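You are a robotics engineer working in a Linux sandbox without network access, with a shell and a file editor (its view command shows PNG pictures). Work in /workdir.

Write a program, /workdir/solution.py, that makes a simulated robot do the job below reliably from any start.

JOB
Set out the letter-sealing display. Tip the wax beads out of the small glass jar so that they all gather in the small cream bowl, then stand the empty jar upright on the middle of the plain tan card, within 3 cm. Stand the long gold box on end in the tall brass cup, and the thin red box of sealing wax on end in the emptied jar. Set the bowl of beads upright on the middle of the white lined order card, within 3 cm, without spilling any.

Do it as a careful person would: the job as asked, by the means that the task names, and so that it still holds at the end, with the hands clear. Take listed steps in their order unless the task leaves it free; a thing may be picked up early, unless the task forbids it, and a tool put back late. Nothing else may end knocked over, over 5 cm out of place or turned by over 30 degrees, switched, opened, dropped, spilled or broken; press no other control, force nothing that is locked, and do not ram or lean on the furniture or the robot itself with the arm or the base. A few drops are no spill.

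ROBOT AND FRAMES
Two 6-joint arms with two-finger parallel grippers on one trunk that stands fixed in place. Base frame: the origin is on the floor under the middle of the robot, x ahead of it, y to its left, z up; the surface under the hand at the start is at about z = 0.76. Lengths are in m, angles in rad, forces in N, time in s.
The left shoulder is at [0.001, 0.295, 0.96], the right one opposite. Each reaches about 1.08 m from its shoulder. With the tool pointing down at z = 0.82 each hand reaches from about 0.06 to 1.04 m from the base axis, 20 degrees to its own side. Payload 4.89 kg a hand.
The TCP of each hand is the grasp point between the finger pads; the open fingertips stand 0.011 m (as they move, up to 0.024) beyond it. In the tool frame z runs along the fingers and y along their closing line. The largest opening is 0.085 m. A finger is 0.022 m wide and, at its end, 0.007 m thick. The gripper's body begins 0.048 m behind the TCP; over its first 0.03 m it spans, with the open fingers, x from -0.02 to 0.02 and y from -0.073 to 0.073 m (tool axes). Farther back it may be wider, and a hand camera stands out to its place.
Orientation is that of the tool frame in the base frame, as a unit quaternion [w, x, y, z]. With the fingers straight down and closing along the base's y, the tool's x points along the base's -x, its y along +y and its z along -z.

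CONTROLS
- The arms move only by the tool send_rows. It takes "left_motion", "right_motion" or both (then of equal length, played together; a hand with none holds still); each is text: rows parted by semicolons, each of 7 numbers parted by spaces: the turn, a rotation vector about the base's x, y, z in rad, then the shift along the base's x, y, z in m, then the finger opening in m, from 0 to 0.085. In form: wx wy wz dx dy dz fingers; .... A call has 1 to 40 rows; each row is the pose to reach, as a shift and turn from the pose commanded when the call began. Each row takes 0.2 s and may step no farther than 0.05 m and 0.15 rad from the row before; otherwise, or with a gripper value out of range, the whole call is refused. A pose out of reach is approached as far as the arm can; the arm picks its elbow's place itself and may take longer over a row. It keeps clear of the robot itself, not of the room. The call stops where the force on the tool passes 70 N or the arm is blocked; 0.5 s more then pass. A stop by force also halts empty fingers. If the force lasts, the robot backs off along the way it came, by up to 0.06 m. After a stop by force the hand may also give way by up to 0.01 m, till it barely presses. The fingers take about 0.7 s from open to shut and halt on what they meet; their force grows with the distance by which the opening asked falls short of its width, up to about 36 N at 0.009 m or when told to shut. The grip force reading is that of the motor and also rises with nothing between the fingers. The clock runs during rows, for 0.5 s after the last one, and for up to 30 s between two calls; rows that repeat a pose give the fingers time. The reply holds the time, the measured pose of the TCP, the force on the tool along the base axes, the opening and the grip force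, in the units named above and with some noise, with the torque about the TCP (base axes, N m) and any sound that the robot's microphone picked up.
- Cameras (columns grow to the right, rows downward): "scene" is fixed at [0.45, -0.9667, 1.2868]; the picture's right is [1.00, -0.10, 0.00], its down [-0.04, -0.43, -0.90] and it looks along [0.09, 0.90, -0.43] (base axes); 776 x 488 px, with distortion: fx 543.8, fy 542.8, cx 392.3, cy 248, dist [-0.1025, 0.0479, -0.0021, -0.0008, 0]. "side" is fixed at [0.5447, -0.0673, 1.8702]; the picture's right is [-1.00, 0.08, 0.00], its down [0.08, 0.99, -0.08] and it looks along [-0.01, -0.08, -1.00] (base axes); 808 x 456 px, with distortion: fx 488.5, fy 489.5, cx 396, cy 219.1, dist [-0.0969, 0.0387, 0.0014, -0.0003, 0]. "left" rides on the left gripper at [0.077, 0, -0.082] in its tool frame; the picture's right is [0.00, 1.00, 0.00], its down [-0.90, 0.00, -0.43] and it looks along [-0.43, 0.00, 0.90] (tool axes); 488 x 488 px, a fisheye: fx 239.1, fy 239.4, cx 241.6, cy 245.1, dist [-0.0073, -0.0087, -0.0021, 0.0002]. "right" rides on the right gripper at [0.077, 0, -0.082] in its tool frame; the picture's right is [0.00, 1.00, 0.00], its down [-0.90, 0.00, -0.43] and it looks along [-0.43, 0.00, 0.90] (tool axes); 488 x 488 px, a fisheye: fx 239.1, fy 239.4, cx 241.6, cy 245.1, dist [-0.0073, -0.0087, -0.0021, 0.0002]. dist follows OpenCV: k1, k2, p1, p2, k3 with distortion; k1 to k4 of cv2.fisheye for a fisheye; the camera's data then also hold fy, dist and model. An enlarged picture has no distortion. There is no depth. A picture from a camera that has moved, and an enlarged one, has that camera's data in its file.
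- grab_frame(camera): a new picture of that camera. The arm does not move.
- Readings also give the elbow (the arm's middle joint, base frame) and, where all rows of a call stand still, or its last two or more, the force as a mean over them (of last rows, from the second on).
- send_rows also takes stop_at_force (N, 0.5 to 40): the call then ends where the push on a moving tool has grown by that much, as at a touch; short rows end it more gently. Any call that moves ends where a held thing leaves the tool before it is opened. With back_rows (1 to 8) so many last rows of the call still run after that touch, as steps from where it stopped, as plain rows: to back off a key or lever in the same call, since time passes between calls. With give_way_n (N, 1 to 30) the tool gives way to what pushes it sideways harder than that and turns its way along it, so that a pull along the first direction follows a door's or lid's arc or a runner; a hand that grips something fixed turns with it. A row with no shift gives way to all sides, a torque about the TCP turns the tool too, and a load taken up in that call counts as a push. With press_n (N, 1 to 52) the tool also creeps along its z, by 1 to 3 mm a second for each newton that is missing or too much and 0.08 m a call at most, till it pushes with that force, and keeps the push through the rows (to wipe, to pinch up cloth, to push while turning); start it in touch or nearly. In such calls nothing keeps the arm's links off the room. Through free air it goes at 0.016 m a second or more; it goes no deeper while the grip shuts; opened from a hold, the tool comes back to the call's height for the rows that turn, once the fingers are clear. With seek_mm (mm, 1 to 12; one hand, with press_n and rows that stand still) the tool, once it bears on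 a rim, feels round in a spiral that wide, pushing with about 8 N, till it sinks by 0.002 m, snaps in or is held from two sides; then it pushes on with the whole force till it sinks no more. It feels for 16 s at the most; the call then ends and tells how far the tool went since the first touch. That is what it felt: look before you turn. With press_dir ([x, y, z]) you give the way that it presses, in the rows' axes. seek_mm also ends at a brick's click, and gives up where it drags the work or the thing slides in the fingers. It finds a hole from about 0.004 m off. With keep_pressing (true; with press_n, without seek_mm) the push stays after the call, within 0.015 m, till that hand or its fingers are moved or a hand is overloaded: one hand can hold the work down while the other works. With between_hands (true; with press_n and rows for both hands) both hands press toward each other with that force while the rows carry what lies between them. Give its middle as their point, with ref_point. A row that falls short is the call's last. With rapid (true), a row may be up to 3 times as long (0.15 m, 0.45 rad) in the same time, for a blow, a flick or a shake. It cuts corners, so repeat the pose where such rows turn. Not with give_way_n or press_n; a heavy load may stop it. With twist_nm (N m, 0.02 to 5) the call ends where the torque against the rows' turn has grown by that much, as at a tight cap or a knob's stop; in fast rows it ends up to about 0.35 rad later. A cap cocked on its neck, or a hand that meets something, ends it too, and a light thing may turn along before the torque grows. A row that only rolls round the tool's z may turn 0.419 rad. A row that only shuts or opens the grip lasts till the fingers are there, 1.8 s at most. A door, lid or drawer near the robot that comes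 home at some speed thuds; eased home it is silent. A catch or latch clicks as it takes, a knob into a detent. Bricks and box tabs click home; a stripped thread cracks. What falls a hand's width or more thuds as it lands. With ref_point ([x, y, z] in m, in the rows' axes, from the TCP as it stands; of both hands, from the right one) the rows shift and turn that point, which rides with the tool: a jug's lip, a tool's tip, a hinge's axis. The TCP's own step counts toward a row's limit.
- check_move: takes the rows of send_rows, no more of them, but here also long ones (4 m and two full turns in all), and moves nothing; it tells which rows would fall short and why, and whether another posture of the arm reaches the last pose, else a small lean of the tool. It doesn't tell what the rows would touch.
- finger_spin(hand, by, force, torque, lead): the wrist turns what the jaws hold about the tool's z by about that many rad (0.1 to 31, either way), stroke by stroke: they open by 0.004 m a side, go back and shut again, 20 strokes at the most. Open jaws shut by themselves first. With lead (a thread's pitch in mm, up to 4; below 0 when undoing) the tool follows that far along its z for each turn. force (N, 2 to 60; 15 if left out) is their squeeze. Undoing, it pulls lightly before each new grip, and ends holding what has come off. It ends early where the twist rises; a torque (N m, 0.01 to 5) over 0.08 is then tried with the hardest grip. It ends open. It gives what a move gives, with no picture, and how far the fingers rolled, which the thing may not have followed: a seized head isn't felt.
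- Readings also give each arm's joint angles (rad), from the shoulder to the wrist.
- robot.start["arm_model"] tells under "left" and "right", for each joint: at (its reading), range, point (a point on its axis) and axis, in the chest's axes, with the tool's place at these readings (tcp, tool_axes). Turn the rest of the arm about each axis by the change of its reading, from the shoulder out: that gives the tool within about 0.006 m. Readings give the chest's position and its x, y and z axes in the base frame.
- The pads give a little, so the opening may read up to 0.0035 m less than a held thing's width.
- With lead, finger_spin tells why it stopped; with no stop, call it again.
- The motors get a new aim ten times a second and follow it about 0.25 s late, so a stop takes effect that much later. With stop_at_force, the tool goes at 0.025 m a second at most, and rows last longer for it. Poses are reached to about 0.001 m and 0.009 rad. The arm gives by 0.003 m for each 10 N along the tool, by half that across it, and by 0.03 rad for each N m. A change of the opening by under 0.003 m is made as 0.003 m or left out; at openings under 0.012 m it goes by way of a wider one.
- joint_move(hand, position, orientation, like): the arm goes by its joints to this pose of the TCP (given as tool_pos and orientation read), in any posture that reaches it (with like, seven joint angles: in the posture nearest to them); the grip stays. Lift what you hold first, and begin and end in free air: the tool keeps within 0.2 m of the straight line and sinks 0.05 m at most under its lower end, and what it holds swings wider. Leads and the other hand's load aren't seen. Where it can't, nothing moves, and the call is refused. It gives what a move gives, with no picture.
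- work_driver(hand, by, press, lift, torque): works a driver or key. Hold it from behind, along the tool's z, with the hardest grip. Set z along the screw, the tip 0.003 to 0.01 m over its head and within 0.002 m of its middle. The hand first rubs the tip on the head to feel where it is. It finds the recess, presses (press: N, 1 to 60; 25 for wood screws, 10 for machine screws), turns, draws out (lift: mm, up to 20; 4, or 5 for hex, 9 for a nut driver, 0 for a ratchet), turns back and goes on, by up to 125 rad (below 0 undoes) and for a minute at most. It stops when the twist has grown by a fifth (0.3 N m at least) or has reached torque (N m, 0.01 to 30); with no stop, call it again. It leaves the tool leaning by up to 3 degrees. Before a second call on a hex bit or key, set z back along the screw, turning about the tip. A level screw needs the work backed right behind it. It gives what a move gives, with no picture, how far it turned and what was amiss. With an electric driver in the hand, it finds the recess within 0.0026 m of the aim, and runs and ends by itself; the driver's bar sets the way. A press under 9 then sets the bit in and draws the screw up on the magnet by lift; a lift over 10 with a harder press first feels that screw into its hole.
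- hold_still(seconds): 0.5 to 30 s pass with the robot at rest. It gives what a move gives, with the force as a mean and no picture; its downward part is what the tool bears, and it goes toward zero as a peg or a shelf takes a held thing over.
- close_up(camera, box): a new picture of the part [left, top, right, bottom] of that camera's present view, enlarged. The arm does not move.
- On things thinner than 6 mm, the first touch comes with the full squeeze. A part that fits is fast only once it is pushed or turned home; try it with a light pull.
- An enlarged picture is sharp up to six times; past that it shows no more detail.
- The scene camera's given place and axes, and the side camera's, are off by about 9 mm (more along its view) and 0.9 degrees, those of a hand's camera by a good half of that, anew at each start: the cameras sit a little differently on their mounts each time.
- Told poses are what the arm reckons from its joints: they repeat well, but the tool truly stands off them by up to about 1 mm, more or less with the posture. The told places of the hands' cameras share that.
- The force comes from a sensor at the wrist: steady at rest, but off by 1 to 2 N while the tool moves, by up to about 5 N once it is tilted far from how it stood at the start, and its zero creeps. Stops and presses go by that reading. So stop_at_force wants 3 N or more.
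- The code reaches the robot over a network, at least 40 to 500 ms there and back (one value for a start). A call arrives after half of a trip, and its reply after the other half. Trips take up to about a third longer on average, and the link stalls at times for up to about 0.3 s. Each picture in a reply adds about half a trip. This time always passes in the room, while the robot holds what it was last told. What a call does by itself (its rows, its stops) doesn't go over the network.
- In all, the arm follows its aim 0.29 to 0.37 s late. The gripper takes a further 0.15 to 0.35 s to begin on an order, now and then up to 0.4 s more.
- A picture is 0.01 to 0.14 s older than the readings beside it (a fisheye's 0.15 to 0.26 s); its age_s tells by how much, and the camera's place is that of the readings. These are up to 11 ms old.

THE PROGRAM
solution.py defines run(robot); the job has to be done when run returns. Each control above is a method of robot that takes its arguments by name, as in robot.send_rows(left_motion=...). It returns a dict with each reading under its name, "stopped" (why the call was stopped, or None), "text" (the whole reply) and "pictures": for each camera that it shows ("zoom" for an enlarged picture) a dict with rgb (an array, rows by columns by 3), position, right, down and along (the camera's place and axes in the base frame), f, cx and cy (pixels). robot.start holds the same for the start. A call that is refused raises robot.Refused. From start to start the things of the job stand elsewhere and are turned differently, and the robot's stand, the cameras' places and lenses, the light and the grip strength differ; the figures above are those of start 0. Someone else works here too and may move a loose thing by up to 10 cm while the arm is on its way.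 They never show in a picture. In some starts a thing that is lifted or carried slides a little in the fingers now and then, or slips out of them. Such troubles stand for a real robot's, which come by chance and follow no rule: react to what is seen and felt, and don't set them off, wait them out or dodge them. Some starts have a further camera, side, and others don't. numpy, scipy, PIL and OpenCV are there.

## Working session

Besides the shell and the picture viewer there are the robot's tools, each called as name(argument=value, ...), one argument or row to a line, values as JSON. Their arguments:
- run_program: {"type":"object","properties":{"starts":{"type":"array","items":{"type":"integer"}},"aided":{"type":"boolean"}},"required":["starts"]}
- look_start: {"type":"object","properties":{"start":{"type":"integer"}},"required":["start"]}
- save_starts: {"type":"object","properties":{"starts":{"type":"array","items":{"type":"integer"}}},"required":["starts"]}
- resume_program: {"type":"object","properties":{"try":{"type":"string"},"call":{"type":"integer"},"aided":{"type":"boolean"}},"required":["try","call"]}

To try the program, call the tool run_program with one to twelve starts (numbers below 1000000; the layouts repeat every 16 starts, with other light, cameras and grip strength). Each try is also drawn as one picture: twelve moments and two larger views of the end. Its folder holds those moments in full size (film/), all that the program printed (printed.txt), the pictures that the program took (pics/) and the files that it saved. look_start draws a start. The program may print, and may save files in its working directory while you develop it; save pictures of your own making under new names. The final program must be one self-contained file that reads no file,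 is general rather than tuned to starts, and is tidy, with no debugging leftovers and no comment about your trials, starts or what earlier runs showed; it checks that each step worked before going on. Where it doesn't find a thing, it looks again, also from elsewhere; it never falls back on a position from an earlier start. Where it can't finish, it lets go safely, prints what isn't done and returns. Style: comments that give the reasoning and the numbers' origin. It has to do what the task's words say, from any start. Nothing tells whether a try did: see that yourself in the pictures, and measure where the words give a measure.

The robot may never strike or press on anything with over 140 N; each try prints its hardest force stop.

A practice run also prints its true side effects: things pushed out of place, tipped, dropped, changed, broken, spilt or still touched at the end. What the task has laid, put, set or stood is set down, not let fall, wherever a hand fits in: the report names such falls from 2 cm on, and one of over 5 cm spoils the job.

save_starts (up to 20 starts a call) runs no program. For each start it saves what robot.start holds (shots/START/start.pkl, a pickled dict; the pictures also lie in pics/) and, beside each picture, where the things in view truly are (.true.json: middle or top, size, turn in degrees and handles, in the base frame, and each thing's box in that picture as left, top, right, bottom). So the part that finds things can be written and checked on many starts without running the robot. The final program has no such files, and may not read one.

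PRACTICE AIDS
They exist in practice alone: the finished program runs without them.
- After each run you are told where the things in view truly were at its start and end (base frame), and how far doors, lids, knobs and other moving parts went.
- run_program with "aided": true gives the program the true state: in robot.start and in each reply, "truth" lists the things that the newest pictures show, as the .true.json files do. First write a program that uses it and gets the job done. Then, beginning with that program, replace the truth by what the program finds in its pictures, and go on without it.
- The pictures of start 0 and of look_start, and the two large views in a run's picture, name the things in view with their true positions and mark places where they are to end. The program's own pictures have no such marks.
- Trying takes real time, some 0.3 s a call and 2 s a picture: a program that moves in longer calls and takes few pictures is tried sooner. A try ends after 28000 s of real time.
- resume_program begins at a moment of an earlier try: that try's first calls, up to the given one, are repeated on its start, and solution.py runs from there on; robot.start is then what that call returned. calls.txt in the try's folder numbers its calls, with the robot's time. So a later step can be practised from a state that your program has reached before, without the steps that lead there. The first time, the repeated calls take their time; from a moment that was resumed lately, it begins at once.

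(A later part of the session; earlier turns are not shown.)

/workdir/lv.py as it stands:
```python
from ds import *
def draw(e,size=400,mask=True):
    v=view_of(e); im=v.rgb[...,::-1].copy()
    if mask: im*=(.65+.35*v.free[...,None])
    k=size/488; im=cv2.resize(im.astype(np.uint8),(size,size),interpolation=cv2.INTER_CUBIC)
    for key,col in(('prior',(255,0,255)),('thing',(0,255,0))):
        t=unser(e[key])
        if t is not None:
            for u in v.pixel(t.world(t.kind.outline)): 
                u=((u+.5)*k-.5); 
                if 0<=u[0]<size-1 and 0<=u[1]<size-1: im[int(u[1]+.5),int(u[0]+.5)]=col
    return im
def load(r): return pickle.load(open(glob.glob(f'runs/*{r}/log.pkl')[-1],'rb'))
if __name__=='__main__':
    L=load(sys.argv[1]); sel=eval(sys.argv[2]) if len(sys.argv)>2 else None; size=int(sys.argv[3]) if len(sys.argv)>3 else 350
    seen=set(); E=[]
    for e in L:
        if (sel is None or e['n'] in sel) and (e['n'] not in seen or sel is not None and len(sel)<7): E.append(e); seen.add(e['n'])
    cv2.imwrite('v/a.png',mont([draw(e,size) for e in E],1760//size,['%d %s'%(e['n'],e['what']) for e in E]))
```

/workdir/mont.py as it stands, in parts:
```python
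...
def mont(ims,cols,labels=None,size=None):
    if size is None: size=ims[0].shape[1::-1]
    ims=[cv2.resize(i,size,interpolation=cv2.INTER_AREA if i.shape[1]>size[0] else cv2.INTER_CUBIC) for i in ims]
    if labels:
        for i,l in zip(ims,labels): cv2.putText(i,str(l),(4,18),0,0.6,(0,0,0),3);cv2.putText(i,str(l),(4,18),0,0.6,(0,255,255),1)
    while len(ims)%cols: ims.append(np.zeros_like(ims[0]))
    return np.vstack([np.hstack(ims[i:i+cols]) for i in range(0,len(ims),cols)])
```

run_program(
  starts=[0,2,4,5,6,7,9,10],
  aided=true,
)

```text
start 0: the program ran to its end; ended at 755 s after 426 calls; force stops 0; side effects: none; picture: runs/011_start0/film.png
truly, at the start (base frame, m): wax bead jar middle [0.408, -0.303, 0.802], turned 60.0 degrees; small bowl middle [0.336, -0.167, 0.784], turned 78.0 degrees; kraft card middle [0.55, 0.03, 0.76], turned -93.0 degrees; gold sticker box middle [0.867, 0.083, 0.775], turned -92.0 degrees; brass cup top [1.024, -0.077, 0.764], turned -90.0 degrees; sealing wax box middle [0.887, -0.027, 0.783], turned 8.0 degrees; bead jar top [0.408, -0.303, 0.764], turned 60.0 degrees; order card middle [0.75, -0.205, 0.76], turned -88.0 degrees; sticker pack middle [0.546, 0.245, 0.817], turned -90.0 degrees; sticker pack middle [0.574, 0.25, 0.819], turned -90.0 degrees; sticker pack middle [0.588, 0.255, 0.821], turned -90.0 degrees; sticker pack middle [0.632, 0.232, 0.825], turned -90.0 degrees; ink pad middle [0.59, -0.23, 0.768], turned -90.0 degrees; sticker pack middle [0.616, 0.248, 0.817], turned -90.0 degrees; sticker pack middle [0.602, 0.263, 0.817], turned -90.0 degrees; backing card middle [0.59, -0.36, 0.761], turned -92.0 degrees
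truly, at the end (base frame, m): wax bead jar middle [0.55, 0.03, 0.803], turned -5.0 degrees; small bowl middle [0.33, -0.171, 0.784], turned 92.0 degrees; kraft card middle [0.55, 0.03, 0.76], turned -93.0 degrees; gold sticker box middle [1.03, -0.076, 0.814], turned 103.0 degrees; brass cup top [1.022, -0.077, 0.764], turned -90.0 degrees; sealing wax box middle [0.549, 0.031, 0.819], turned 30.0 degrees; bead jar top [0.55, 0.03, 0.765], turned -5.0 degrees; order card middle [0.75, -0.205, 0.76], turned -88.0 degrees; wrapping cloth middle [0.389, -0.581, 0.76], its own corners [[0.233, -0.422, 0.761], [0.231, -0.725, 0.761], [0.535, -0.733, 0.761], [0.537, -0.431, 0.761]], 100% lying open
truly, parts that move: stamp frame slides from 0 (shut) to 14 (open) mm: -0 at the start, -0 to -0 on the way, -0 at the end; postal scale tare button slides from 0 (shut) to 2 (open) mm: -0 at the start, -0 to -0 on the way, -0 at the end; top pink notebook cover turns from 0 (shut) to 180 (open) degrees: -0 at the start, -0 to -0 on the way, -0 at the end
Not done: [('bowl', 'order card')]

start 2: the program ran to its end; ended at 780 s after 441 calls; force stops 0; side effects: none; picture: runs/011_start2/film.png
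truly, at the start (base frame, m): wax bead jar middle [0.375, -0.347, 0.802], turned -123.0 degrees; small bowl middle [0.337, -0.056, 0.784], turned -24.0 degrees; kraft card middle [0.5, 0.03, 0.76], turned -93.0 degrees; gold sticker box middle [0.817, 0.083, 0.775], turned -92.0 degrees; brass cup top [0.974, -0.077, 0.764], turned -90.0 degrees; sealing wax box middle [0.812, 0.122, 0.783], turned -90.0 degrees; bead jar top [0.375, -0.347, 0.764], turned -123.0 degrees; order card middle [0.7, -0.205, 0.76], turned -88.0 degrees; sticker pack middle [0.582, 0.232, 0.825], turned -90.0 degrees; sticker pack middle [0.538, 0.255, 0.821], turned -90.0 degrees; sticker pack middle [0.609, 0.234, 0.822], turned -90.0 degrees; sticker pack middle [0.524, 0.25, 0.819], turned -90.0 degrees; sticker pack middle [0.566, 0.248, 0.817], turned -90.0 degrees; sticker pack middle [0.595, 0.245, 0.819], turned -90.0 degrees; sticker pack middle [0.496, 0.245, 0.817], turned -90.0 degrees; sticker pack middle [0.552, 0.263, 0.817], turned -90.0 degrees
truly, at the end (base frame, m): wax bead jar middle [0.5, 0.029, 0.803], turned -111.0 degrees; small bowl middle [0.337, -0.062, 0.784], turned -20.0 degrees; kraft card middle [0.5, 0.03, 0.76], turned -93.0 degrees; gold sticker box middle [0.981, -0.077, 0.814], turned 102.0 degrees; brass cup top [0.972, -0.078, 0.764], turned -90.0 degrees; sealing wax box middle [0.501, 0.028, 0.819], turned 162.0 degrees; bead jar top [0.5, 0.029, 0.765], turned -111.0 degrees; order card middle [0.7, -0.205, 0.76], turned -88.0 degrees; wrapping cloth middle [0.339, -0.581, 0.76], its own corners [[0.183, -0.422, 0.761], [0.181, -0.725, 0.761], [0.485, -0.733, 0.761], [0.487, -0.431, 0.761]], 100% lying open
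truly, parts that move: stamp frame slides from 0 (shut) to 14 (open) mm: -0 at the start, -0 to -0 on the way, -0 at the end; postal scale tare button slides from 0 (shut) to 2 (open) mm: -0 at the start, -0 to -0 on the way, -0 at the end; top pink notebook cover turns from 0 (shut) to 180 (open) degrees: -0 at the start, -0 to -0 on the way, -0 at the end
Not done: [('bowl', 'order card')]

start 4: the program ran to its end; ended at 731 s after 440 calls; force stops 0; side effects: none; picture: runs/011_start4/film.png
truly, at the start (base frame, m): wax bead jar middle [0.332, -0.214, 0.802], turned -44.0 degrees; small bowl middle [0.315, -0.095, 0.784], turned 96.0 degrees; kraft card middle [0.5, 0.08, 0.76], turned -93.0 degrees; gold sticker box middle [0.817, 0.133, 0.775], turned -92.0 degrees; brass cup top [0.974, -0.027, 0.764], turned -90.0 degrees; sealing wax box middle [0.812, 0.172, 0.783], turned -90.0 degrees; bead jar top [0.332, -0.214, 0.764], turned -44.0 degrees; order card middle [0.7, -0.155, 0.76], turned -88.0 degrees; sticker pack middle [0.582, 0.282, 0.825], turned -90.0 degrees; sticker pack middle [0.524, 0.3, 0.819], turned -90.0 degrees; sticker pack middle [0.538, 0.305, 0.821], turned -90.0 degrees; sticker pack middle [0.609, 0.284, 0.822], turned -90.0 degrees; sticker pack middle [0.496, 0.295, 0.817], turned -90.0 degrees; sticker pack middle [0.566, 0.298, 0.817], turned -90.0 degrees; sticker pack middle [0.595, 0.295, 0.819], turned -90.0 degrees; sticker pack middle [0.552, 0.313, 0.817], turned -90.0 degrees
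truly, at the end (base frame, m): wax bead jar middle [0.498, 0.083, 0.803], turned -47.0 degrees; small bowl middle [0.308, -0.097, 0.784], turned 106.0 degrees; kraft card middle [0.5, 0.08, 0.76], turned -93.0 degrees; gold sticker box middle [0.983, -0.026, 0.814], turned 89.0 degrees; brass cup top [0.971, -0.027, 0.764], turned -90.0 degrees; sealing wax box middle [0.498, 0.086, 0.819], turned 174.0 degrees; bead jar top [0.498, 0.083, 0.765], turned -47.0 degrees; order card middle [0.7, -0.155, 0.76], turned -88.0 degrees; wrapping cloth middle [0.339, -0.531, 0.76], its own corners [[0.183, -0.372, 0.761], [0.181, -0.675, 0.761], [0.485, -0.683, 0.761], [0.487, -0.381, 0.761]], 100% lying open; postal scale tare button middle [0.529, -0.605, 0.779], slid to -0.0 (shut 0.0, open 0.002); sticker pack middle [0.496, 0.295, 0.817], turned -90.0 degrees; sticker pack middle [0.524, 0.3, 0.819], turned -90.0 degrees; sticker pack middle [0.538, 0.305, 0.821], turned -90.0 degrees; sticker pack middle [0.552, 0.313, 0.817], turned -90.0 degrees
truly, parts that move: stamp frame slides from 0 (shut) to 14 (open) mm: -0 at the start, -0 to -0 on the way, -0 at the end; postal scale tare button slides from 0 (shut) to 2 (open) mm: -0 at the start, -0 to -0 on the way, -0 at the end
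Not done: [('bowl', 'order card')]

start 5: the program ran to its end; ended at 429 s after 243 calls; force stops 0; side effects: none; picture: runs/011_start5/film.png
truly, at the start (base frame, m): wax bead jar middle [0.357, -0.213, 0.802], turned -75.0 degrees; small bowl middle [0.346, 0.091, 0.784], turned -26.0 degrees; kraft card middle [0.5, 0.18, 0.76], turned -93.0 degrees; gold sticker box middle [0.817, 0.233, 0.775], turned -92.0 degrees; brass cup top [0.974, 0.073, 0.764], turned -90.0 degrees; sealing wax box middle [0.812, 0.272, 0.783], turned -90.0 degrees; bead jar top [0.357, -0.213, 0.764], turned -75.0 degrees; order card middle [0.7, -0.055, 0.76], turned -88.0 degrees; sticker pack middle [0.582, 0.382, 0.825], turned -90.0 degrees; sticker pack middle [0.538, 0.405, 0.821], turned -90.0 degrees; sticker pack middle [0.524, 0.4, 0.819], turned -90.0 degrees; sticker pack middle [0.609, 0.384, 0.822], turned -90.0 degrees; sticker pack middle [0.496, 0.395, 0.817], turned -90.0 degrees; sticker pack middle [0.566, 0.398, 0.817], turned -90.0 degrees; sticker pack middle [0.595, 0.395, 0.819], turned -90.0 degrees; sticker pack middle [0.552, 0.413, 0.817], turned -90.0 degrees
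truly, at the end (base frame, m): wax bead jar middle [0.5, 0.182, 0.803], turned -158.0 degrees; small bowl middle [0.346, 0.091, 0.784], turned -26.0 degrees; kraft card middle [0.5, 0.18, 0.76], turned -93.0 degrees; gold sticker box middle [0.98, 0.078, 0.814], turned 102.0 degrees; brass cup top [0.971, 0.075, 0.764], turned -91.0 degrees; sealing wax box middle [0.81, 0.289, 0.783], turned -90.0 degrees; bead jar top [0.5, 0.182, 0.765], turned -158.0 degrees; order card middle [0.7, -0.055, 0.76], turned -88.0 degrees; sticker pack middle [0.496, 0.395, 0.817], turned -90.0 degrees; sticker pack middle [0.524, 0.4, 0.819], turned -90.0 degrees; sticker pack middle [0.538, 0.405, 0.821], turned -90.0 degrees; wrapping cloth middle [0.339, -0.431, 0.76], its own corners [[0.183, -0.272, 0.761], [0.181, -0.575, 0.761], [0.485, -0.583, 0.761], [0.487, -0.281, 0.761]], 100% lying open; sticker pack middle [0.552, 0.413, 0.817], turned -90.0 degrees; postal scale tare button middle [0.529, -0.505, 0.779], slid to -0.0 (shut 0.0, open 0.002); sticker pack middle [0.566, 0.398, 0.817], turned -90.0 degrees; sticker pack middle [0.582, 0.382, 0.825], turned -90.0 degrees
truly, parts that move: postal scale tare button slides from 0 (shut) to 2 (open) mm: -0 at the start, -0 to -0 on the way, -0 at the end; stamp frame slides from 0 (shut) to 14 (open) mm: -0 at the start, -0 to -0 on the way, -0 at the end; second small drawer slides from 0 (shut) to 50 (open) mm: 0 at the start, 0 to 0 on the way, 0 at the end
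Not done: [('red box', 'jar'), ('bowl', 'order card')]

start 6: the program ran to its end; ended at 542 s after 367 calls; force stops 1, the hardest at 78 N; side effects: brass cup was pushed out of place; wax stick box is still touched; picture: runs/011_start6/film.png
truly, at the start (base frame, m): wax bead jar middle [0.382, -0.141, 0.802], turned -137.0 degrees; small bowl middle [0.321, 0.156, 0.784], turned 63.0 degrees; kraft card middle [0.5, 0.18, 0.76], turned -93.0 degrees; gold sticker box middle [0.816, 0.125, 0.775], turned -169.0 degrees; brass cup top [0.974, 0.073, 0.764], turned -90.0 degrees; sealing wax box middle [0.812, 0.272, 0.783], turned -90.0 degrees; bead jar top [0.382, -0.141, 0.764], turned -137.0 degrees; order card middle [0.7, -0.055, 0.76], turned -88.0 degrees; sticker pack middle [0.582, 0.382, 0.825], turned -90.0 degrees; sticker pack middle [0.496, 0.395, 0.817], turned -90.0 degrees; sticker pack middle [0.524, 0.4, 0.819], turned -90.0 degrees; sticker pack middle [0.538, 0.405, 0.821], turned -90.0 degrees; sticker pack middle [0.566, 0.398, 0.817], turned -90.0 degrees; sticker pack middle [0.609, 0.384, 0.822], turned -90.0 degrees; sticker pack middle [0.595, 0.395, 0.819], turned -90.0 degrees; sticker pack middle [0.552, 0.413, 0.817], turned -90.0 degrees
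truly, at the end (base frame, m): wax bead jar middle [0.5, 0.181, 0.803], turned 139.0 degrees; small bowl middle [0.321, 0.156, 0.784], turned 63.0 degrees; kraft card middle [0.5, 0.18, 0.76], turned -93.0 degrees; gold sticker box middle [0.951, 0.087, 0.81], turned -21.0 degrees; brass cup top [0.911, 0.015, 0.764], turned -63.0 degrees; sealing wax box middle [0.499, 0.183, 0.916], turned -161.0 degrees; bead jar top [0.5, 0.181, 0.765], turned 139.0 degrees; order card middle [0.7, -0.055, 0.76], turned -88.0 degrees; greeting card box middle [0.683, 0.221, 0.793], turned -90.0 degrees; greeting card box middle [0.699, 0.102, 0.793], turned -90.0 degrees; greeting card box middle [0.683, 0.221, 0.771], turned -90.0 degrees; greeting card box middle [0.699, 0.102, 0.771], turned -90.0 degrees; sticker pack middle [0.582, 0.382, 0.825], turned -90.0 degrees; sticker pack middle [0.496, 0.395, 0.817], turned -90.0 degrees; sticker pack middle [0.524, 0.4, 0.819], turned -90.0 degrees; sticker pack middle [0.609, 0.384, 0.822], turned -90.0 degrees
truly, parts that move: postal scale tare button slides from 0 (shut) to 2 (open) mm: -0 at the start, -0 to -0 on the way, -0 at the end; stamp frame slides from 0 (shut) to 14 (open) mm: -0 at the start, -0 to -0 on the way, -0 at the end; second small drawer slides from 0 (shut) to 50 (open) mm: 0 at the start, 0 to 0 on the way, 0 at the end
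Not done: the left arm stopped: it fell short

start 7: the program ran to its end; ended at 808 s after 447 calls; force stops 0; side effects: none; picture: runs/011_start7/film.png
truly, at the start (base frame, m): wax bead jar middle [0.284, -0.266, 0.802], turned -153.0 degrees; small bowl middle [0.363, 0.016, 0.784], turned -97.0 degrees; kraft card middle [0.5, 0.08, 0.76], turned -93.0 degrees; gold sticker box middle [0.817, 0.133, 0.775], turned -92.0 degrees; brass cup top [0.974, -0.027, 0.764], turned -90.0 degrees; sealing wax box middle [0.812, 0.172, 0.783], turned -90.0 degrees; bead jar top [0.284, -0.266, 0.764], turned -153.0 degrees; order card middle [0.7, -0.155, 0.76], turned -88.0 degrees; ink pad middle [0.54, -0.18, 0.768], turned -90.0 degrees; sticker pack middle [0.582, 0.282, 0.825], turned -90.0 degrees; backing card middle [0.54, -0.31, 0.761], turned -92.0 degrees; sticker pack middle [0.538, 0.305, 0.821], turned -90.0 degrees; sticker pack middle [0.524, 0.3, 0.819], turned -90.0 degrees; sticker pack middle [0.496, 0.295, 0.817], turned -90.0 degrees; sticker pack middle [0.566, 0.298, 0.817], turned -90.0 degrees; sticker pack middle [0.609, 0.284, 0.822], turned -90.0 degrees
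truly, at the end (base frame, m): wax bead jar middle [0.501, 0.078, 0.803], turned 134.0 degrees; small bowl middle [0.359, 0.013, 0.784], turned -92.0 degrees; kraft card middle [0.5, 0.08, 0.76], turned -93.0 degrees; gold sticker box middle [0.982, -0.027, 0.814], turned 89.0 degrees; brass cup top [0.973, -0.027, 0.764], turned -90.0 degrees; sealing wax box middle [0.5, 0.075, 0.819], turned 174.0 degrees; bead jar top [0.501, 0.078, 0.765], turned 134.0 degrees; order card middle [0.7, -0.155, 0.76], turned -88.0 degrees; wrapping cloth middle [0.339, -0.531, 0.76], its own corners [[0.183, -0.372, 0.761], [0.181, -0.675, 0.761], [0.485, -0.683, 0.761], [0.487, -0.381, 0.761]], 100% lying open; postal scale tare button middle [0.529, -0.605, 0.779], slid to -0.0 (shut 0.0, open 0.002); sticker pack middle [0.496, 0.295, 0.817], turned -90.0 degrees; sticker pack middle [0.524, 0.3, 0.819], turned -90.0 degrees; sticker pack middle [0.538, 0.305, 0.821], turned -90.0 degrees; sticker pack middle [0.552, 0.313, 0.817], turned -90.0 degrees
truly, parts that move: wrapping drawer slides from 0 (shut) to 300 (open) mm: 0 at the start, 0 to 0 on the way, 0 at the end; stamp frame slides from 0 (shut) to 14 (open) mm: -0 at the start, -0 to -0 on the way, -0 at the end; postal scale tare button slides from 0 (shut) to 2 (open) mm: -0 at the start, -0 to -0 on the way, -0 at the end
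Not done: [('bowl', 'order card')]

start 9: the program ran to its end; ended at 506 s after 364 calls; force stops 0; side effects: wax stick box is still touched; picture: runs/011_start9/film.png
truly, at the start (base frame, m): wax bead jar middle [0.392, -0.202, 0.802], turned -23.0 degrees; small bowl middle [0.421, -0.02, 0.784], turned -84.0 degrees; kraft card middle [0.55, 0.08, 0.76], turned -93.0 degrees; gold sticker box middle [0.867, 0.133, 0.775], turned -92.0 degrees; brass cup top [1.024, -0.027, 0.764], turned -90.0 degrees; sealing wax box middle [0.862, 0.172, 0.783], turned -90.0 degrees; bead jar top [0.392, -0.202, 0.764], turned -23.0 degrees; order card middle [0.75, -0.155, 0.76], turned -88.0 degrees; sticker pack middle [0.546, 0.295, 0.817], turned -90.0 degrees; sticker pack middle [0.574, 0.3, 0.819], turned -90.0 degrees; sticker pack middle [0.632, 0.282, 0.825], turned -90.0 degrees; sticker pack middle [0.588, 0.305, 0.821], turned -90.0 degrees; sticker pack middle [0.616, 0.298, 0.817], turned -90.0 degrees; sticker pack middle [0.602, 0.313, 0.817], turned -90.0 degrees; sticker pack middle [0.659, 0.284, 0.822], turned -90.0 degrees; sticker pack middle [0.645, 0.295, 0.819], turned -90.0 degrees
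truly, at the end (base frame, m): wax bead jar middle [0.549, 0.082, 0.803], turned -10.0 degrees; small bowl middle [0.421, -0.02, 0.784], turned -84.0 degrees; kraft card middle [0.55, 0.08, 0.76], turned -93.0 degrees; gold sticker box middle [1.031, -0.026, 0.814], turned 90.0 degrees; brass cup top [1.022, -0.027, 0.764], turned -90.0 degrees; sealing wax box middle [0.339, -0.52, 1.092], turned 90.0 degrees; bead jar top [0.549, 0.082, 0.765], turned -10.0 degrees; order card middle [0.75, -0.155, 0.76], turned -88.0 degrees; wrapping cloth middle [0.389, -0.531, 0.76], its own corners [[0.233, -0.372, 0.761], [0.231, -0.675, 0.761], [0.535, -0.683, 0.761], [0.537, -0.381, 0.761]], 100% lying open; postal scale tare button middle [0.579, -0.605, 0.779], slid to -0.0 (shut 0.0, open 0.002); sticker pack middle [0.546, 0.295, 0.817], turned -90.0 degrees
truly, parts that move: wrapping drawer slides from 0 (shut) to 300 (open) mm: 0 at the start, 0 to 0 on the way, 0 at the end; stamp frame slides from 0 (shut) to 14 (open) mm: -0 at the start, -0 to -0 on the way, -0 at the end; postal scale tare button slides from 0 (shut) to 2 (open) mm: -0 at the start, -0 to -0 on the way, -0 at the end
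Not done: [('red box', 'jar'), ('bowl', 'order card')]

start 10: the program ran to its end; ended at 793 s after 423 calls; force stops 0; side effects: none; picture: runs/011_start10/film.png
truly, at the start (base frame, m): wax bead jar middle [0.308, -0.352, 0.802], turned -57.0 degrees; small bowl middle [0.456, -0.149, 0.784], turned -84.0 degrees; kraft card middle [0.55, -0.02, 0.76], turned -93.0 degrees; gold sticker box middle [0.866, -0.015, 0.775], turned -2.0 degrees; brass cup top [1.024, -0.127, 0.764], turned -90.0 degrees; sealing wax box middle [0.862, 0.072, 0.783], turned -90.0 degrees; bead jar top [0.308, -0.352, 0.764], turned -57.0 degrees; order card middle [0.75, -0.255, 0.76], turned -88.0 degrees; sticker pack middle [0.632, 0.182, 0.825], turned -90.0 degrees; sticker pack middle [0.546, 0.195, 0.817], turned -90.0 degrees; sticker pack middle [0.574, 0.2, 0.819], turned -90.0 degrees; sticker pack middle [0.588, 0.205, 0.821], turned -90.0 degrees; sticker pack middle [0.659, 0.184, 0.822], turned -90.0 degrees; sticker pack middle [0.616, 0.198, 0.817], turned -90.0 degrees; sticker pack middle [0.645, 0.195, 0.819], turned -90.0 degrees; sticker pack middle [0.602, 0.213, 0.817], turned -90.0 degrees
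truly, at the end (base frame, m): wax bead jar middle [0.551, -0.022, 0.803], turned -60.0 degrees; small bowl middle [0.448, -0.152, 0.784], turned -73.0 degrees; kraft card middle [0.55, -0.02, 0.76], turned -93.0 degrees; gold sticker box middle [1.032, -0.129, 0.814], turned 78.0 degrees; brass cup top [1.023, -0.127, 0.764], turned -90.0 degrees; sealing wax box middle [0.55, -0.024, 0.819], turned -165.0 degrees; bead jar top [0.551, -0.022, 0.765], turned -60.0 degrees; order card middle [0.75, -0.255, 0.76], turned -88.0 degrees; wrapping cloth middle [0.389, -0.631, 0.76], its own corners [[0.233, -0.472, 0.761], [0.231, -0.775, 0.761], [0.535, -0.783, 0.761], [0.537, -0.481, 0.761]], 100% lying open
truly, parts that move: stamp frame slides from 0 (shut) to 14 (open) mm: -0 at the start, -0 to -0 on the way, -0 at the end; postal scale tare button slides from 0 (shut) to 2 (open) mm: -0 at the start, -0 to -0 on the way, -0 at the end; top pink notebook cover turns from 0 (shut) to 180 (open) degrees: -0 at the start, -0 to -0 on the way, -0 at the end
Not done: [('bowl', 'order card')]
```

```bash
cd /workdir && for s in 0 2 4 5 6 7 9 10; do echo == $s; grep -E "TROUBLE|SOUND|left the|seek" runs/011_start$s/log.txt | cut -c1-130 | awk '{k=$0; sub(/^#[0-9]+ t[0-9]+ /,"",k); gsub(/[-0-9.]+/,"",k); gsub(/ +/," ",k); if (c[k]++<2) print}'; done
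```

```text
== 0
#208 t382 TROUBLE the order card isn't where it was
#226 t419 seek order card [ 0.7491 -0.2045  0.7605] 1.00 err[-0.9 0.5 0.5] tilt 0
#252 t456 TROUBLE the order card isn't where it was
#270 t493 seek order card [ 0.7488 -0.2046  0.7605] 1.00 err[-1.2 0.4 0.5] tilt 0
#412 t727 STOP send_rows stopped in row 5 (right hand): the held thing left the tool; the commanded 
#412 t727 TROUBLE the right arm stopped: stopped in row 5 (right hand): the held thing left the tool; the commanded pose is now th
#424 t750 seek bowl [ 0.3293 -0.1707  0.7845] 1.00 err[-0.7 0.3 0.5] tilt 0
== 2
#219 t393 TROUBLE the order card isn't where it was
#237 t430 seek order card [ 0.6991 -0.2059  0.7605] 1.00 err[-0.9 -0.9 0.5] tilt 0
#260 t463 TROUBLE the order card isn't where it was
#278 t500 seek order card [ 0.6992 -0.2057  0.7605] 1.00 err[-0.8 -0.7 0.5] tilt 0
== 4
#219 t372 TROUBLE the order card isn't where it was
#237 t407 seek order card [ 0.6995 -0.1549  0.7605] 1.00 err[-0.5 0.1 0.5] tilt 0
#260 t438 TROUBLE the order card isn't where it was
#278 t473 seek order card [ 0.6996 -0.1547  0.7605] 1.00 err[-0.4 0.3 0.5] tilt 0
== 5
#95 t180 TROUBLE the tan card isn't where it was
#113 t216 seek tan card [0.4995 0.1806 0.7605] 1.00 err[-0.5 0.6 0.5] tilt 0
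#210 t381 TROUBLE the red box isn't where it was
#213 t391 TROUBLE the right arm stopped: it fell short
#215 t393 TROUBLE the right arm stopped: it fell short
== 6
#144 t254 TROUBLE the gold box didn't go down on the cup
#160 t286 TROUBLE the gold box didn't go down on the cup
#210 t368 TROUBLE the red box didn't go down on the jar
#219 t385 TROUBLE the right arm stopped: it fell short
#227 t395 TROUBLE the right arm stopped: it fell short
#243 t421 TROUBLE the red box didn't go down on the jar
== 7
#219 t387 TROUBLE the order card isn't where it was
#238 t430 seek order card [ 0.6985 -0.156   0.7605] 1.00 err[-1.5 -1.0 0.5] tilt 0
#261 t463 TROUBLE the order card isn't where it was
#280 t507 seek order card [ 0.6985 -0.1563  0.7605] 1.00 err[-1.5 -1.3 0.5] tilt 0
== 9
#186 t329 TROUBLE the red box didn't go down on the jar
#197 t344 TROUBLE the red box didn't go down on the jar
== 10
#201 t384 TROUBLE the order card isn't where it was
#219 t423 seek order card [ 0.7492 -0.255   0.7605] 1.00 err[-0.8 -0.0 0.5] tilt 0
#242 t458 TROUBLE the order card isn't where it was
#260 t497 seek order card [ 0.7492 -0.2551  0.7605] 1.00 err[-0.8 -0.1 0.5] tilt 0
```

```bash
cd /workdir && grep -v found runs/011_start6/log.txt | sed -n '22,62p' | cut -c1-190
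```

```text
#98 t177 held glass jar [0.3532 0.2539 0.8239] 0.72 err[0.2 -3.1 -2.1] tilt 0 prior err[1.1 -0.2 1.1] tilt 0/0 d[-0.9 -2.9 -3.2] turn 3.7
#98 t177 spot tan card [0.5004 0.1787 0.7605] 0.90 err[0.4 -1.3 0.5] tilt 0
#98 t177 aim tan card 0.4535 108.0000
#101 t182 held glass jar [0.3973 0.2294 0.9355] 0.73 err[-0.7 -0.6 -1.5] tilt 0 prior err[1.2 0.3 1.2] tilt 0/0 d[-2.0 -0.9 -2.6] turn 2.8
#101 t182 spot tan card NONE
#104 t188 held glass jar [0.453  0.2034 0.8789] 0.80 err[3.0 -1.6 1.9] tilt 0 prior err[0.9 -0.6 1.1] tilt 0/0 d[2.1 -1.1 0.9] turn 2.1
#104 t188 spot tan card NONE
#107 t192 held glass jar [0.4989 0.1827 0.8235] 0.76 err[-1.1 1.7 -1.5] tilt 0 prior err[-0.4 -0.5 1.2] tilt 0/0 d[-0.7 2.2 -2.7] turn 3.7
#107 t192 spot tan card NONE
#108 t194 hang 0.0000
#110 t198 STOP send_rows stopped in row 9 (left hand): the force on the tool changed by as much as w
#110 t198 down 0.0003 [-0.9 -1.8  1.5] [ 0.01 -0.03 -0.2 ]
#112 t199 held glass jar [0.4989 0.1828 0.8019] 0.72 err[-1.1 1.8 -1.1] tilt 0 prior err[-0.4 -0.5 1.6] tilt 0/0 d[-0.7 2.2 -2.7] turn 3.8
#116 t206 left jar [0.5004 0.1797 0.8038] 0.00 err[0.4 -1.3 0.8] tilt 0
#119 t210 spot tan card [0.5011 0.1794 0.7605] 0.69 err[1.1 -0.6 0.5] tilt 0
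#119 t210 spot jar [0.5007 0.1804 0.8038] 0.84 err[0.7 -0.6 0.8] tilt 0
#119 t210 grasp gold box cost 4.77 right head 101 lean 22 open 0.052 [0.8254 0.0772 0.7983]
#124 t222 spot gold box [0.8159 0.1239 0.7755] 1.00 err[-0.1 -1.1 0.5] tilt 0
#127 t225 spot gold box [0.8162 0.1237 0.7755] 1.00 err[0.2 -1.3 0.5] tilt 0
#129 t230 width 0.0371 30.7
#131 t231 held gold box [0.8152 0.1231 0.7741] 0.70 err[-0.8 -1.9 -0.9] tilt 0 prior err[-0.8 -1.6 0.7] tilt 0/0 d[0.0 -0.2 -1.6] turn 4.8
#134 t236 held gold box [0.8193 0.1021 0.8664] 1.00 err[0.3 -2.9 -0.6] tilt 27 prior err[-1.5 7.3 26.0] tilt 27/0 d[1.8 -10.2 -26.5] turn 21.5
#134 t236 spot cup [0.9741 0.0718 0.764 ] 0.94 err[0.1 -1.2 -46.0] tilt 0
#134 t236 aim cup 1.9569 228.0000
#137 t242 held gold box [0.8723 0.0994 0.9508] 0.22 err[-26.7 -5.6 12.8] tilt 68 prior err[-23.0 -6.4 12.7] tilt 68/51 d[-3.7 0.8 0.1] turn 0.2
#137 t242 spot cup NONE
#140 t247 held gold box [0.981  0.0815 0.9144] 0.10 err[-15.0 -16.5 -21.6] tilt 117 prior err[-17.5 -19.4 -8.1] tilt 117/90 d[2.4 2.8 -13.6] turn 37.6
#140 t247 spot cup [0.974  0.0736 0.764 ] 0.87 err[0.0 0.6 -46.0] tilt 0
#141 t248 hang 0.0021
#142 t253 STOP send_rows stopped in row 22 (right hand): the force on the tool changed by as much as
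#142 t253 down 0.0390 [-3.  -0.9 -2.2] [ 0.14 -0.29 -0.18]
#144 t254 held gold box [0.9789 0.0802 0.8558] 0.00 err[-18.1 -19.8 -8.2] tilt 117 prior err[-18.1 -19.8 -8.2] tilt 117/90 d[0.0 0.0 0.0] turn 0.0
#144 t254 TROUBLE the gold box didn't go down on the cup
#146 t256 mishap gold box [0.9796 0.08   0.855 ] 0.00 err[-17.4 -20.0 -9.0] tilt 117
#146 t256 width 0.0371 27.9 [0.9643 0.0632 0.9031]
#152 t272 held gold box [0.9758 0.0741 0.9265] 0.12 err[-21.2 -22.9 -10.5] tilt 117 prior err[-18.1 -19.4 -8.6] tilt 117/90 d[-3.1 -3.5 -1.9] turn 3.7
#152 t272 spot cup [0.9554 0.0583 0.764 ] 0.67 err[0.4 1.3 -46.0] tilt 0
#152 t272 aim cup 0.8027 240.0000
#156 t279 held gold box [0.9478 0.0462 0.9286] 0.09 err[-24.2 -41.8 -8.4] tilt 117 prior err[-13.4 -22.9 -8.5] tilt 117/90 d[-10.9 -18.9 0.1] turn 34.5
#156 t279 spot cup [0.9553 0.0581 0.764 ] 0.87 err[0.3 1.1 -46.0] tilt 0
#157 t280 hang 0.0021
```

```bash
cd /workdir && grep -v found runs/011_start6/log.txt | sed -n '63,112p' | grep -v "spot\|aim\|hang" | cut -c1-170; echo; for s in 0 2 4 5 7 9 10; do echo == $s; grep "held" runs/011_start$s/log.txt | grep prior | sed -E 's/ t[0-9]+ held//; s/\[[^]]*\] [0-9.]+ err\[[^]]*\] tilt [0-9]+ prior//; s/ d\[.*//' | awk '{split($NF,a,"/"); d=a[1]-a[2]; if (d>3||d<-3) print}' | head -12; done
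```

```text
#158 t284 down 0.0452 [-2.8 -0.5 -2.1] [ 0.15 -0.23 -0.22]
#160 t286 held gold box [0.9565 0.0603 0.8969] 0.00 err[-15.5 -28.7 26.9] tilt 117 prior err[-12.9 -23.7 -8.3] tilt 117/90 d[-2.6 -5.0 35.2] turn 73.3
#160 t286 TROUBLE the gold box didn't go down on the cup
#162 t287 mishap gold box [0.9596 0.0656 0.8614] 0.00 err[-12.4 -23.4 -8.6] tilt 117
#162 t287 width 0.0371 27.3 [0.9481 0.0455 0.9093]
#168 t303 held gold box [0.9552 0.0587 0.9301] 0.15 err[-16.8 -29.3 -5.9] tilt 117 prior err[-13.6 -23.6 -7.8] tilt 117/90 d[-3.2 -5.6 1.9] turn 9.3
#172 t310 held gold box [0.9403 0.0576 0.9287] 0.32 err[-6.7 -20.4 -8.3] tilt 117 prior err[-8.6 -26.1 -8.4] tilt 117/90 d[1.8 5.7 0.1] turn 5.0
#174 t317 down 0.0146 [-1.5 -0.1  0.2] [ 0.1  -0.11 -0.16]
#176 t318 held gold box [0.9388 0.0524 0.8308] 0.00 err[-8.2 -25.6 -8.2] tilt 117 prior err[-8.2 -25.6 -8.2] tilt 117/90 d[0.0 0.0 0.0] turn 0.0
#180 t325 left gold box [0.9392 0.0521 0.8307] 0.00 err[-11.8 -34.9 20.7] tilt 90
#183 t332 grasp red box cost 2.96 right head 1 lean 36 open 0.028 [0.7716 0.271  0.8093]
#192 t346 width 0.0140 30.1
#194 t347 held red box [0.8114 0.2711 0.7803] 0.97 err[-0.6 -0.9 -2.7] tilt 0 prior err[-2.2 -0.9 -0.4] tilt 0/0 d[1.6 -0.0 -2.3] turn 3.3
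#197 t352 held red box [0.7953 0.2709 0.8929] 0.21 err[2.3 -1.1 6.9] tilt 0 prior err[-0.7 -1.1 10.7] tilt 0/0 d[3.1 -0.0 -3.8] turn 18.3
#200 t356 held red box [0.6887 0.2376 0.9191] 0.24 err[-3.3 -4.4 12.1] tilt 33 prior err[2.3 -5.5 9.5] tilt 33/33 d[-5.6 1.1 2.6] turn 22.0
#203 t360 held red box [0.6313 0.1965 0.8579] 0.05 err[43.3 -18.5 -70.1] tilt 65 prior err[4.1 -9.6 4.8] tilt 65/65 d[39.2 -8.8 -74.9] turn 18.4
#206 t363 held red box [0.4915 0.2045 0.9245] 0.31 err[-4.5 13.5 5.5] tilt 90 prior err[3.7 -11.2 0.3] tilt 90/90 d[-8.2 24.7 5.2] turn 10.1
#208 t367 down 0.0784 [-0.2  0.3  0.2] [ 0.07 -0.03  0.05]
#210 t368 held red box [0.495  0.1902 0.9011] 0.43 err[-0.0 -0.8 1.1] tilt 90 prior err[3.6 -11.6 0.2] tilt 90/90 d[-3.6 10.9 0.9] turn 5.3
#210 t368 TROUBLE the red box didn't go down on the jar
#212 t369 mishap red box [0.4992 0.1796 0.8999] 0.00 err[4.2 -11.4 -0.1] tilt 90
#212 t369 width 0.0140 30.9 [0.5074 0.1549 0.9401]
#216 t383 STOP send_rows stopped in row 10 (left hand): the force on the tool passed its limit at 78
#218 t384 held red box [0.5082 0.1668 0.9102] 0.22 err[2.2 -6.2 -1.8] tilt 94 prior err[3.9 -11.2 -0.6] tilt 94/93 d[-1.6 5.0 -1.3] turn 6.1
#219 t385 TROUBLE the right arm stopped: it fell short
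#221 t386 mishap red box [0.5097 0.1601 0.9112] 0.00 err[3.7 -10.9 -0.8] tilt 94
#221 t386 width 0.0140 31.0 [0.5172 0.1326 0.9497]
#225 t390 held red box [0.4994 0.1919 0.8767] 0.23 err[-2.6 10.9 -39.3] tilt 92 prior err[4.0 -10.7 0.5] tilt 92/91 d[-6.6 21.6 -39.8] turn 32.2
#227 t395 TROUBLE the right arm stopped: it fell short
#229 t396 mishap red box [0.4937 0.1888 0.9226] 0.00 err[3.7 -11.2 0.6] tilt 89

== 0
== 2
== 4
#80 glass jar  err[0.2 -0.7 3.8] tilt 40/45
#84 glass jar  err[-2.6 3.7 2.4] tilt 120/125
#87 glass jar  err[1.8 -3.8 2.3] tilt 5/0
#90 glass jar  err[0.7 -2.6 3.8] tilt 7/0
#181 red box  err[-1.7 -1.8 6.4] tilt 71/67
#184 red box  err[0.0 -4.1 4.9] tilt 94/90
#189 red box  err[-0.0 -4.2 5.2] tilt 94/90
== 5
== 7
#72 glass jar  err[-2.4 0.6 -0.7] tilt 0/4
#78 glass jar  err[-0.9 2.2 -1.7] tilt 4/0
#82 glass jar  err[-0.7 0.1 -2.5] tilt 49/45
#86 glass jar  err[0.6 -2.0 0.1] tilt 129/125
#89 glass jar  err[-0.8 2.3 -1.1] tilt 4/0
#92 glass jar  err[-0.6 2.8 -1.4] tilt 4/0
#95 glass jar  err[-0.7 2.6 -0.6] tilt 4/0
#100 glass jar  err[-1.2 2.3 -0.8] tilt 4/0
== 9
#179 red box  err[1.0 -3.7 5.1] tilt 69/62
#182 red box  err[2.6 -7.4 7.5] tilt 97/90
#186 red box  err[2.2 -7.3 6.3] tilt 98/90
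#193 red box  err[1.8 -7.7 7.0] tilt 97/90
#197 red box  err[2.4 -7.9 6.5] tilt 97/90
#203 red box  err[2.7 -8.0 6.8] tilt 97/90
#207 red box  err[2.3 -8.0 6.7] tilt 97/90
#213 red box  err[2.6 -7.1 6.5] tilt 97/90
#217 red box  err[1.8 -7.7 7.6] tilt 97/90
#223 red box  err[2.3 -7.5 7.0] tilt 97/90
#227 red box  err[2.1 -7.8 6.6] tilt 97/90
#233 red box  err[2.3 -7.8 7.4] tilt 97/90
== 10
```

```bash
cd /workdir && grep -A8 "^#20[0-9]" runs/011_start5/log.txt | head -20 | cut -c1-170; sed -n '205,216p' runs/011_start5/calls.txt | cut -c1-260; echo; tail -12 runs/011_start0/log.txt | cut -c1-200; echo; grep -B3 -A3 "^#186" runs/011_start9/log.txt | cut -c1-190
```

```text
#202 t360 left gold box [0.9805 0.0755 0.8217] 0.00 err[0.5 -2.5 7.7] tilt 90
#205 t367 spot cup [0.9713 0.0737 0.764 ] 0.94 err[0.3 -1.3 -46.0] tilt 0
#205 t367 grasp red box cost 3.82 right head 0 lean 43 open 0.028 [0.7692 0.2882 0.813 ]
#210 t381 spot red box NONE
#210 t381 TROUBLE the red box isn't where it was
#213 t391 TROUBLE the right arm stopped: it fell short
#215 t393 TROUBLE the right arm stopped: it fell short
#217 t395 TROUBLE the right arm stopped: it fell short
#219 t398 TROUBLE the right arm stopped: it fell short
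#221 t400 TROUBLE the right arm stopped: it fell short
#223 t402 TROUBLE the right arm stopped: it fell short
205 367.0 s grab_frame
206 376.1 s send_rows
207 378.6 s send_rows
208 380.3 s send_rows
209 381.4 s hold_still
210 381.5 s grab_frame
211 383.1 s send_rows
212 390.2 s send_rows
213 391.3 s send_rows
214 392.3 s send_rows
215 393.4 s send_rows
216 394.3 s send_rows

#400 t708 grasp bowl cost 0.26 right head -24 lean 13 open 0.022 [ 0.3808 -0.1939  0.8185]
#404 t715 spot bowl [ 0.3299 -0.1718  0.7845] 1.00 err[-0.1 -0.8 0.5] tilt 0
#407 t719 spot bowl [ 0.33   -0.1716  0.7845] 1.00 err[-0.0 -0.6 0.5] tilt 0
#409 t724 width 0.0032 31.7
#411 t725 held cream bowl [ 0.3282 -0.1745  0.7843] 0.63 err[-1.8 -3.5 0.3] tilt 0 prior err[-0.4 -0.3 0.1] tilt 0/0 d[-1.4 -3.3 0.1] turn 4.4
#412 t727 STOP send_rows stopped in row 5 (right hand): the held thing left the tool; the commanded 
#412 t727 TROUBLE the right arm stopped: stopped in row 5 (right hand): the held thing left the tool; the commanded pose is now the measured one
#414 t728 mishap bowl [ 0.3296 -0.1713  0.8063] 0.00 err[-0.4 -0.3 22.3] tilt 0
#414 t728 width 0.0000 28.7 [ 0.3804 -0.194   0.84  ]
#419 t736 left bowl [ 0.3296 -0.1713  0.8063] 0.00 err[-0.4 -0.3 22.3] tilt 0
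#424 t750 seek bowl [ 0.3293 -0.1707  0.7845] 1.00 err[-0.7 0.3 0.5] tilt 0
#426 t755 end

#183 t326 hang 0.0024
#184 t328 STOP send_rows stopped in row 7 (right hand): the force on the tool changed by as much as 
#184 t328 down 0.0817 [1.9 0.8 1.4] [-0.2   0.08  0.21]
#186 t329 held red box [0.5475 0.0858 0.8987] 0.44 err[0.5 -2.2 0.7] tilt 98 prior err[2.2 -7.3 6.3] tilt 98/90 d[-1.7 5.2 -5.5] turn 9.6
#186 t329 TROUBLE the red box didn't go down on the jar
#188 t330 mishap red box [0.5495 0.0803 0.9039] 0.00 err[2.5 -7.7 5.9] tilt 98
#188 t330 width 0.0139 44.9 [0.5577 0.0551 0.9437]
#193 t340 held red box [0.5473 0.0851 0.9154] 0.44 err[0.3 -2.9 2.4] tilt 97 prior err[1.8 -7.7 7.0] tilt 97/90 d[-1.5 4.8 -4.6] turn 8.3
```

```bash
cd /workdir && cat > lv2.py <<'EOF'
from lv import *
# python lv2.py size run:n[:what],... 
size=int(sys.argv[1]); ims=[]; labs=[]; C={}
for a in sys.argv[2:]:
    r,ns,*w=a.split(':'); L=C.setdefault(r,None) or load(r); C[r]=L
    for n in map(int,ns.split(',')):
        e=[e for e in L if e['n']==n and (not w or e['what']==w[0])][0]; ims.append(draw(e,size)); labs.append('%s %d %s'%(r[-7:],n,e['what']))
cv2.imwrite('v/a.png',mont(ims,min(len(ims),1760//size),labs))
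EOF
grep "spot order\|spot tan" runs/011_start0/log.txt | head -12 | cut -c1-60; grep "spot tan" runs/011_start5/log.txt | head -5 | cut -c1-60; python lv2.py 350 011_start6:131,134,137,140,197,200,203,206:held 011_start5:210 011_start0:199,202,205,208:spot 011_start6:101,104:spot
```

```text
#87 t177 spot tan card [0.5489 0.0287 0.7605] 1.00 err[-1.1 
#90 t181 spot tan card [0.5492 0.0284 0.7605] 1.00 err[-0.8 
#93 t185 spot tan card [0.5496 0.0304 0.7605] 0.80 err[-0.4 
#96 t189 spot tan card NONE
#108 t208 spot tan card [0.5493 0.0301 0.7605] 0.65 err[-0.7
#196 t366 spot order card NONE
#199 t370 spot order card NONE
#202 t374 spot order card NONE
#205 t378 spot order card NONE
#208 t382 spot order card NONE
#240 t439 spot order card NONE
#243 t444 spot order card NONE
#92 t174 spot tan card NONE
#95 t180 spot tan card NONE
#127 t236 spot tan card NONE
#130 t240 spot tan card NONE
#133 t244 spot tan card [0.4996 0.1795 0.7605] 1.00 err[-0.4
```

View /workdir/v/a.png

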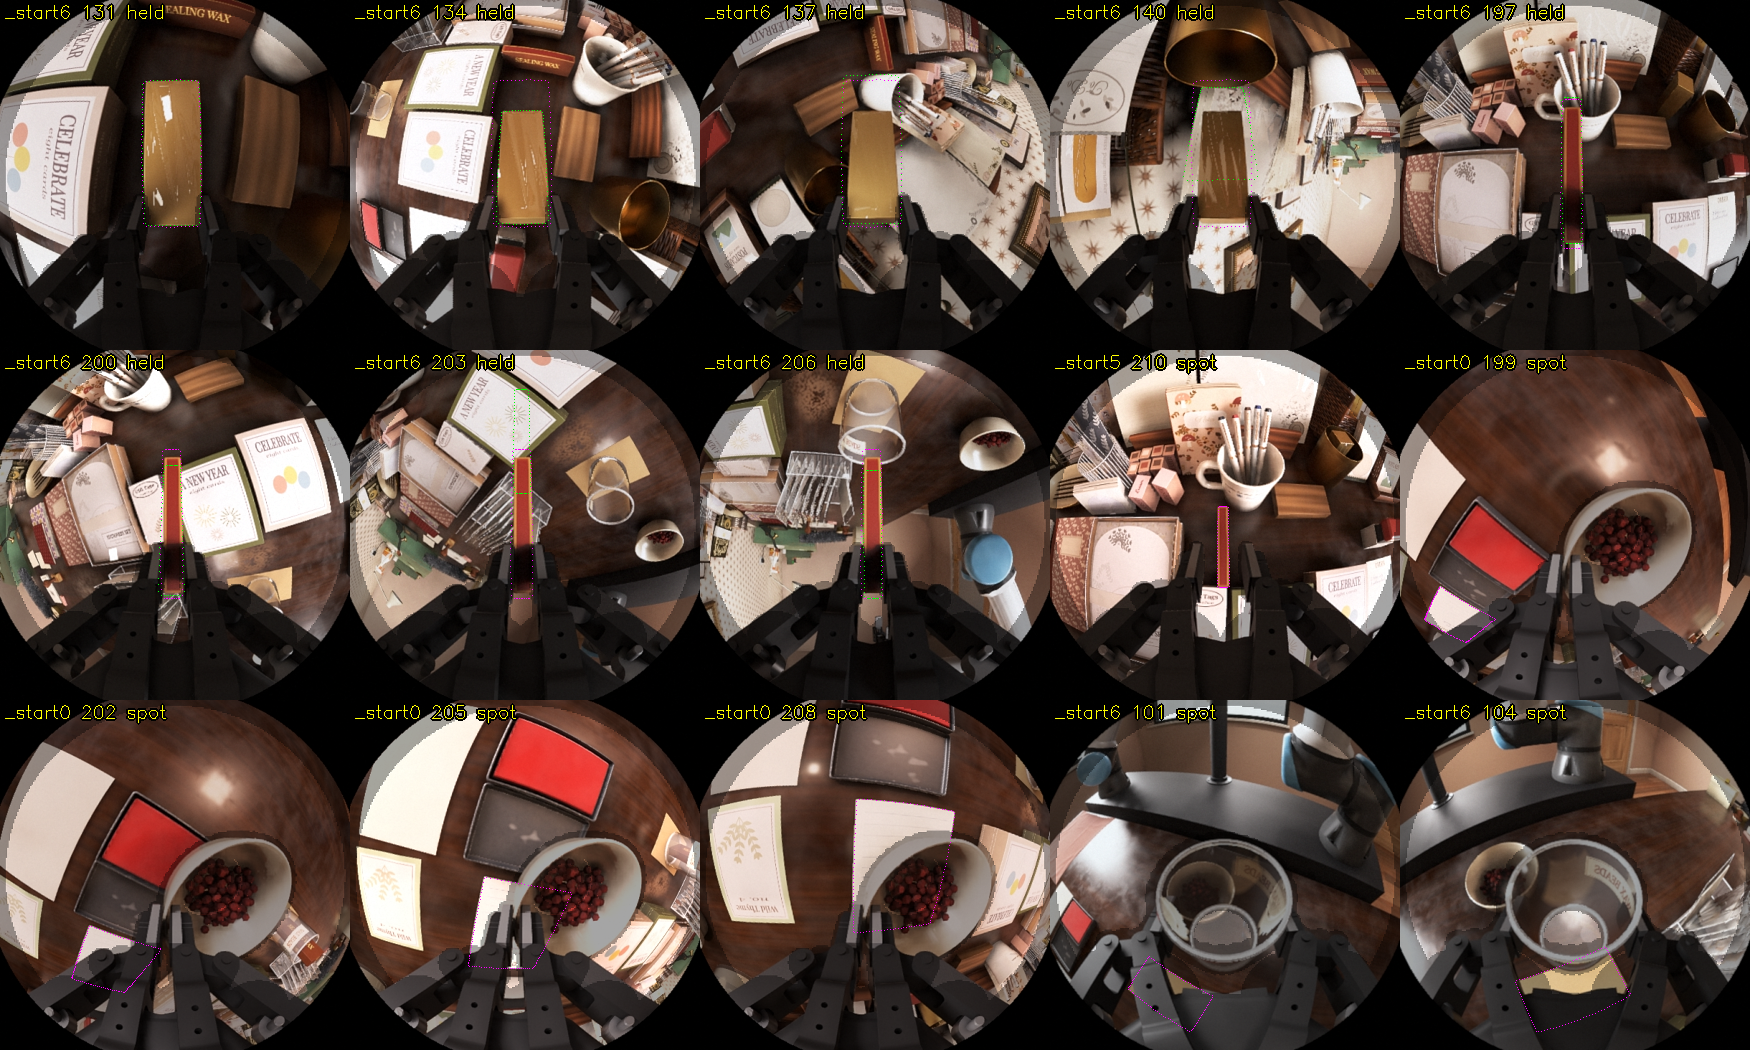

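```bash
cd /workdir && cat > solution.py <<'EOF'
import pickle, numpy as np
def run(robot):
    out={}
    side='right'
    out['full']=robot.grab_frame(camera=side)
    for k,box in enumerate(([180,120,304,360],[202,130,282,210],[172,130,312,270])):
        out[k]=robot.close_up(camera=side,box=box)
        p=out[k]['pictures']['zoom']
        print({a:(b.shape if a=='rgb' else b) for a,b in p.items()}); print(out[k]['text'][:300])
    print({a:(b.shape if a=='rgb' else b) for a,b in out['full']['pictures'][side].items()})
    pickle.dump(out,open('zoom.pkl','wb'))
EOF
```

```text
(no output)
```

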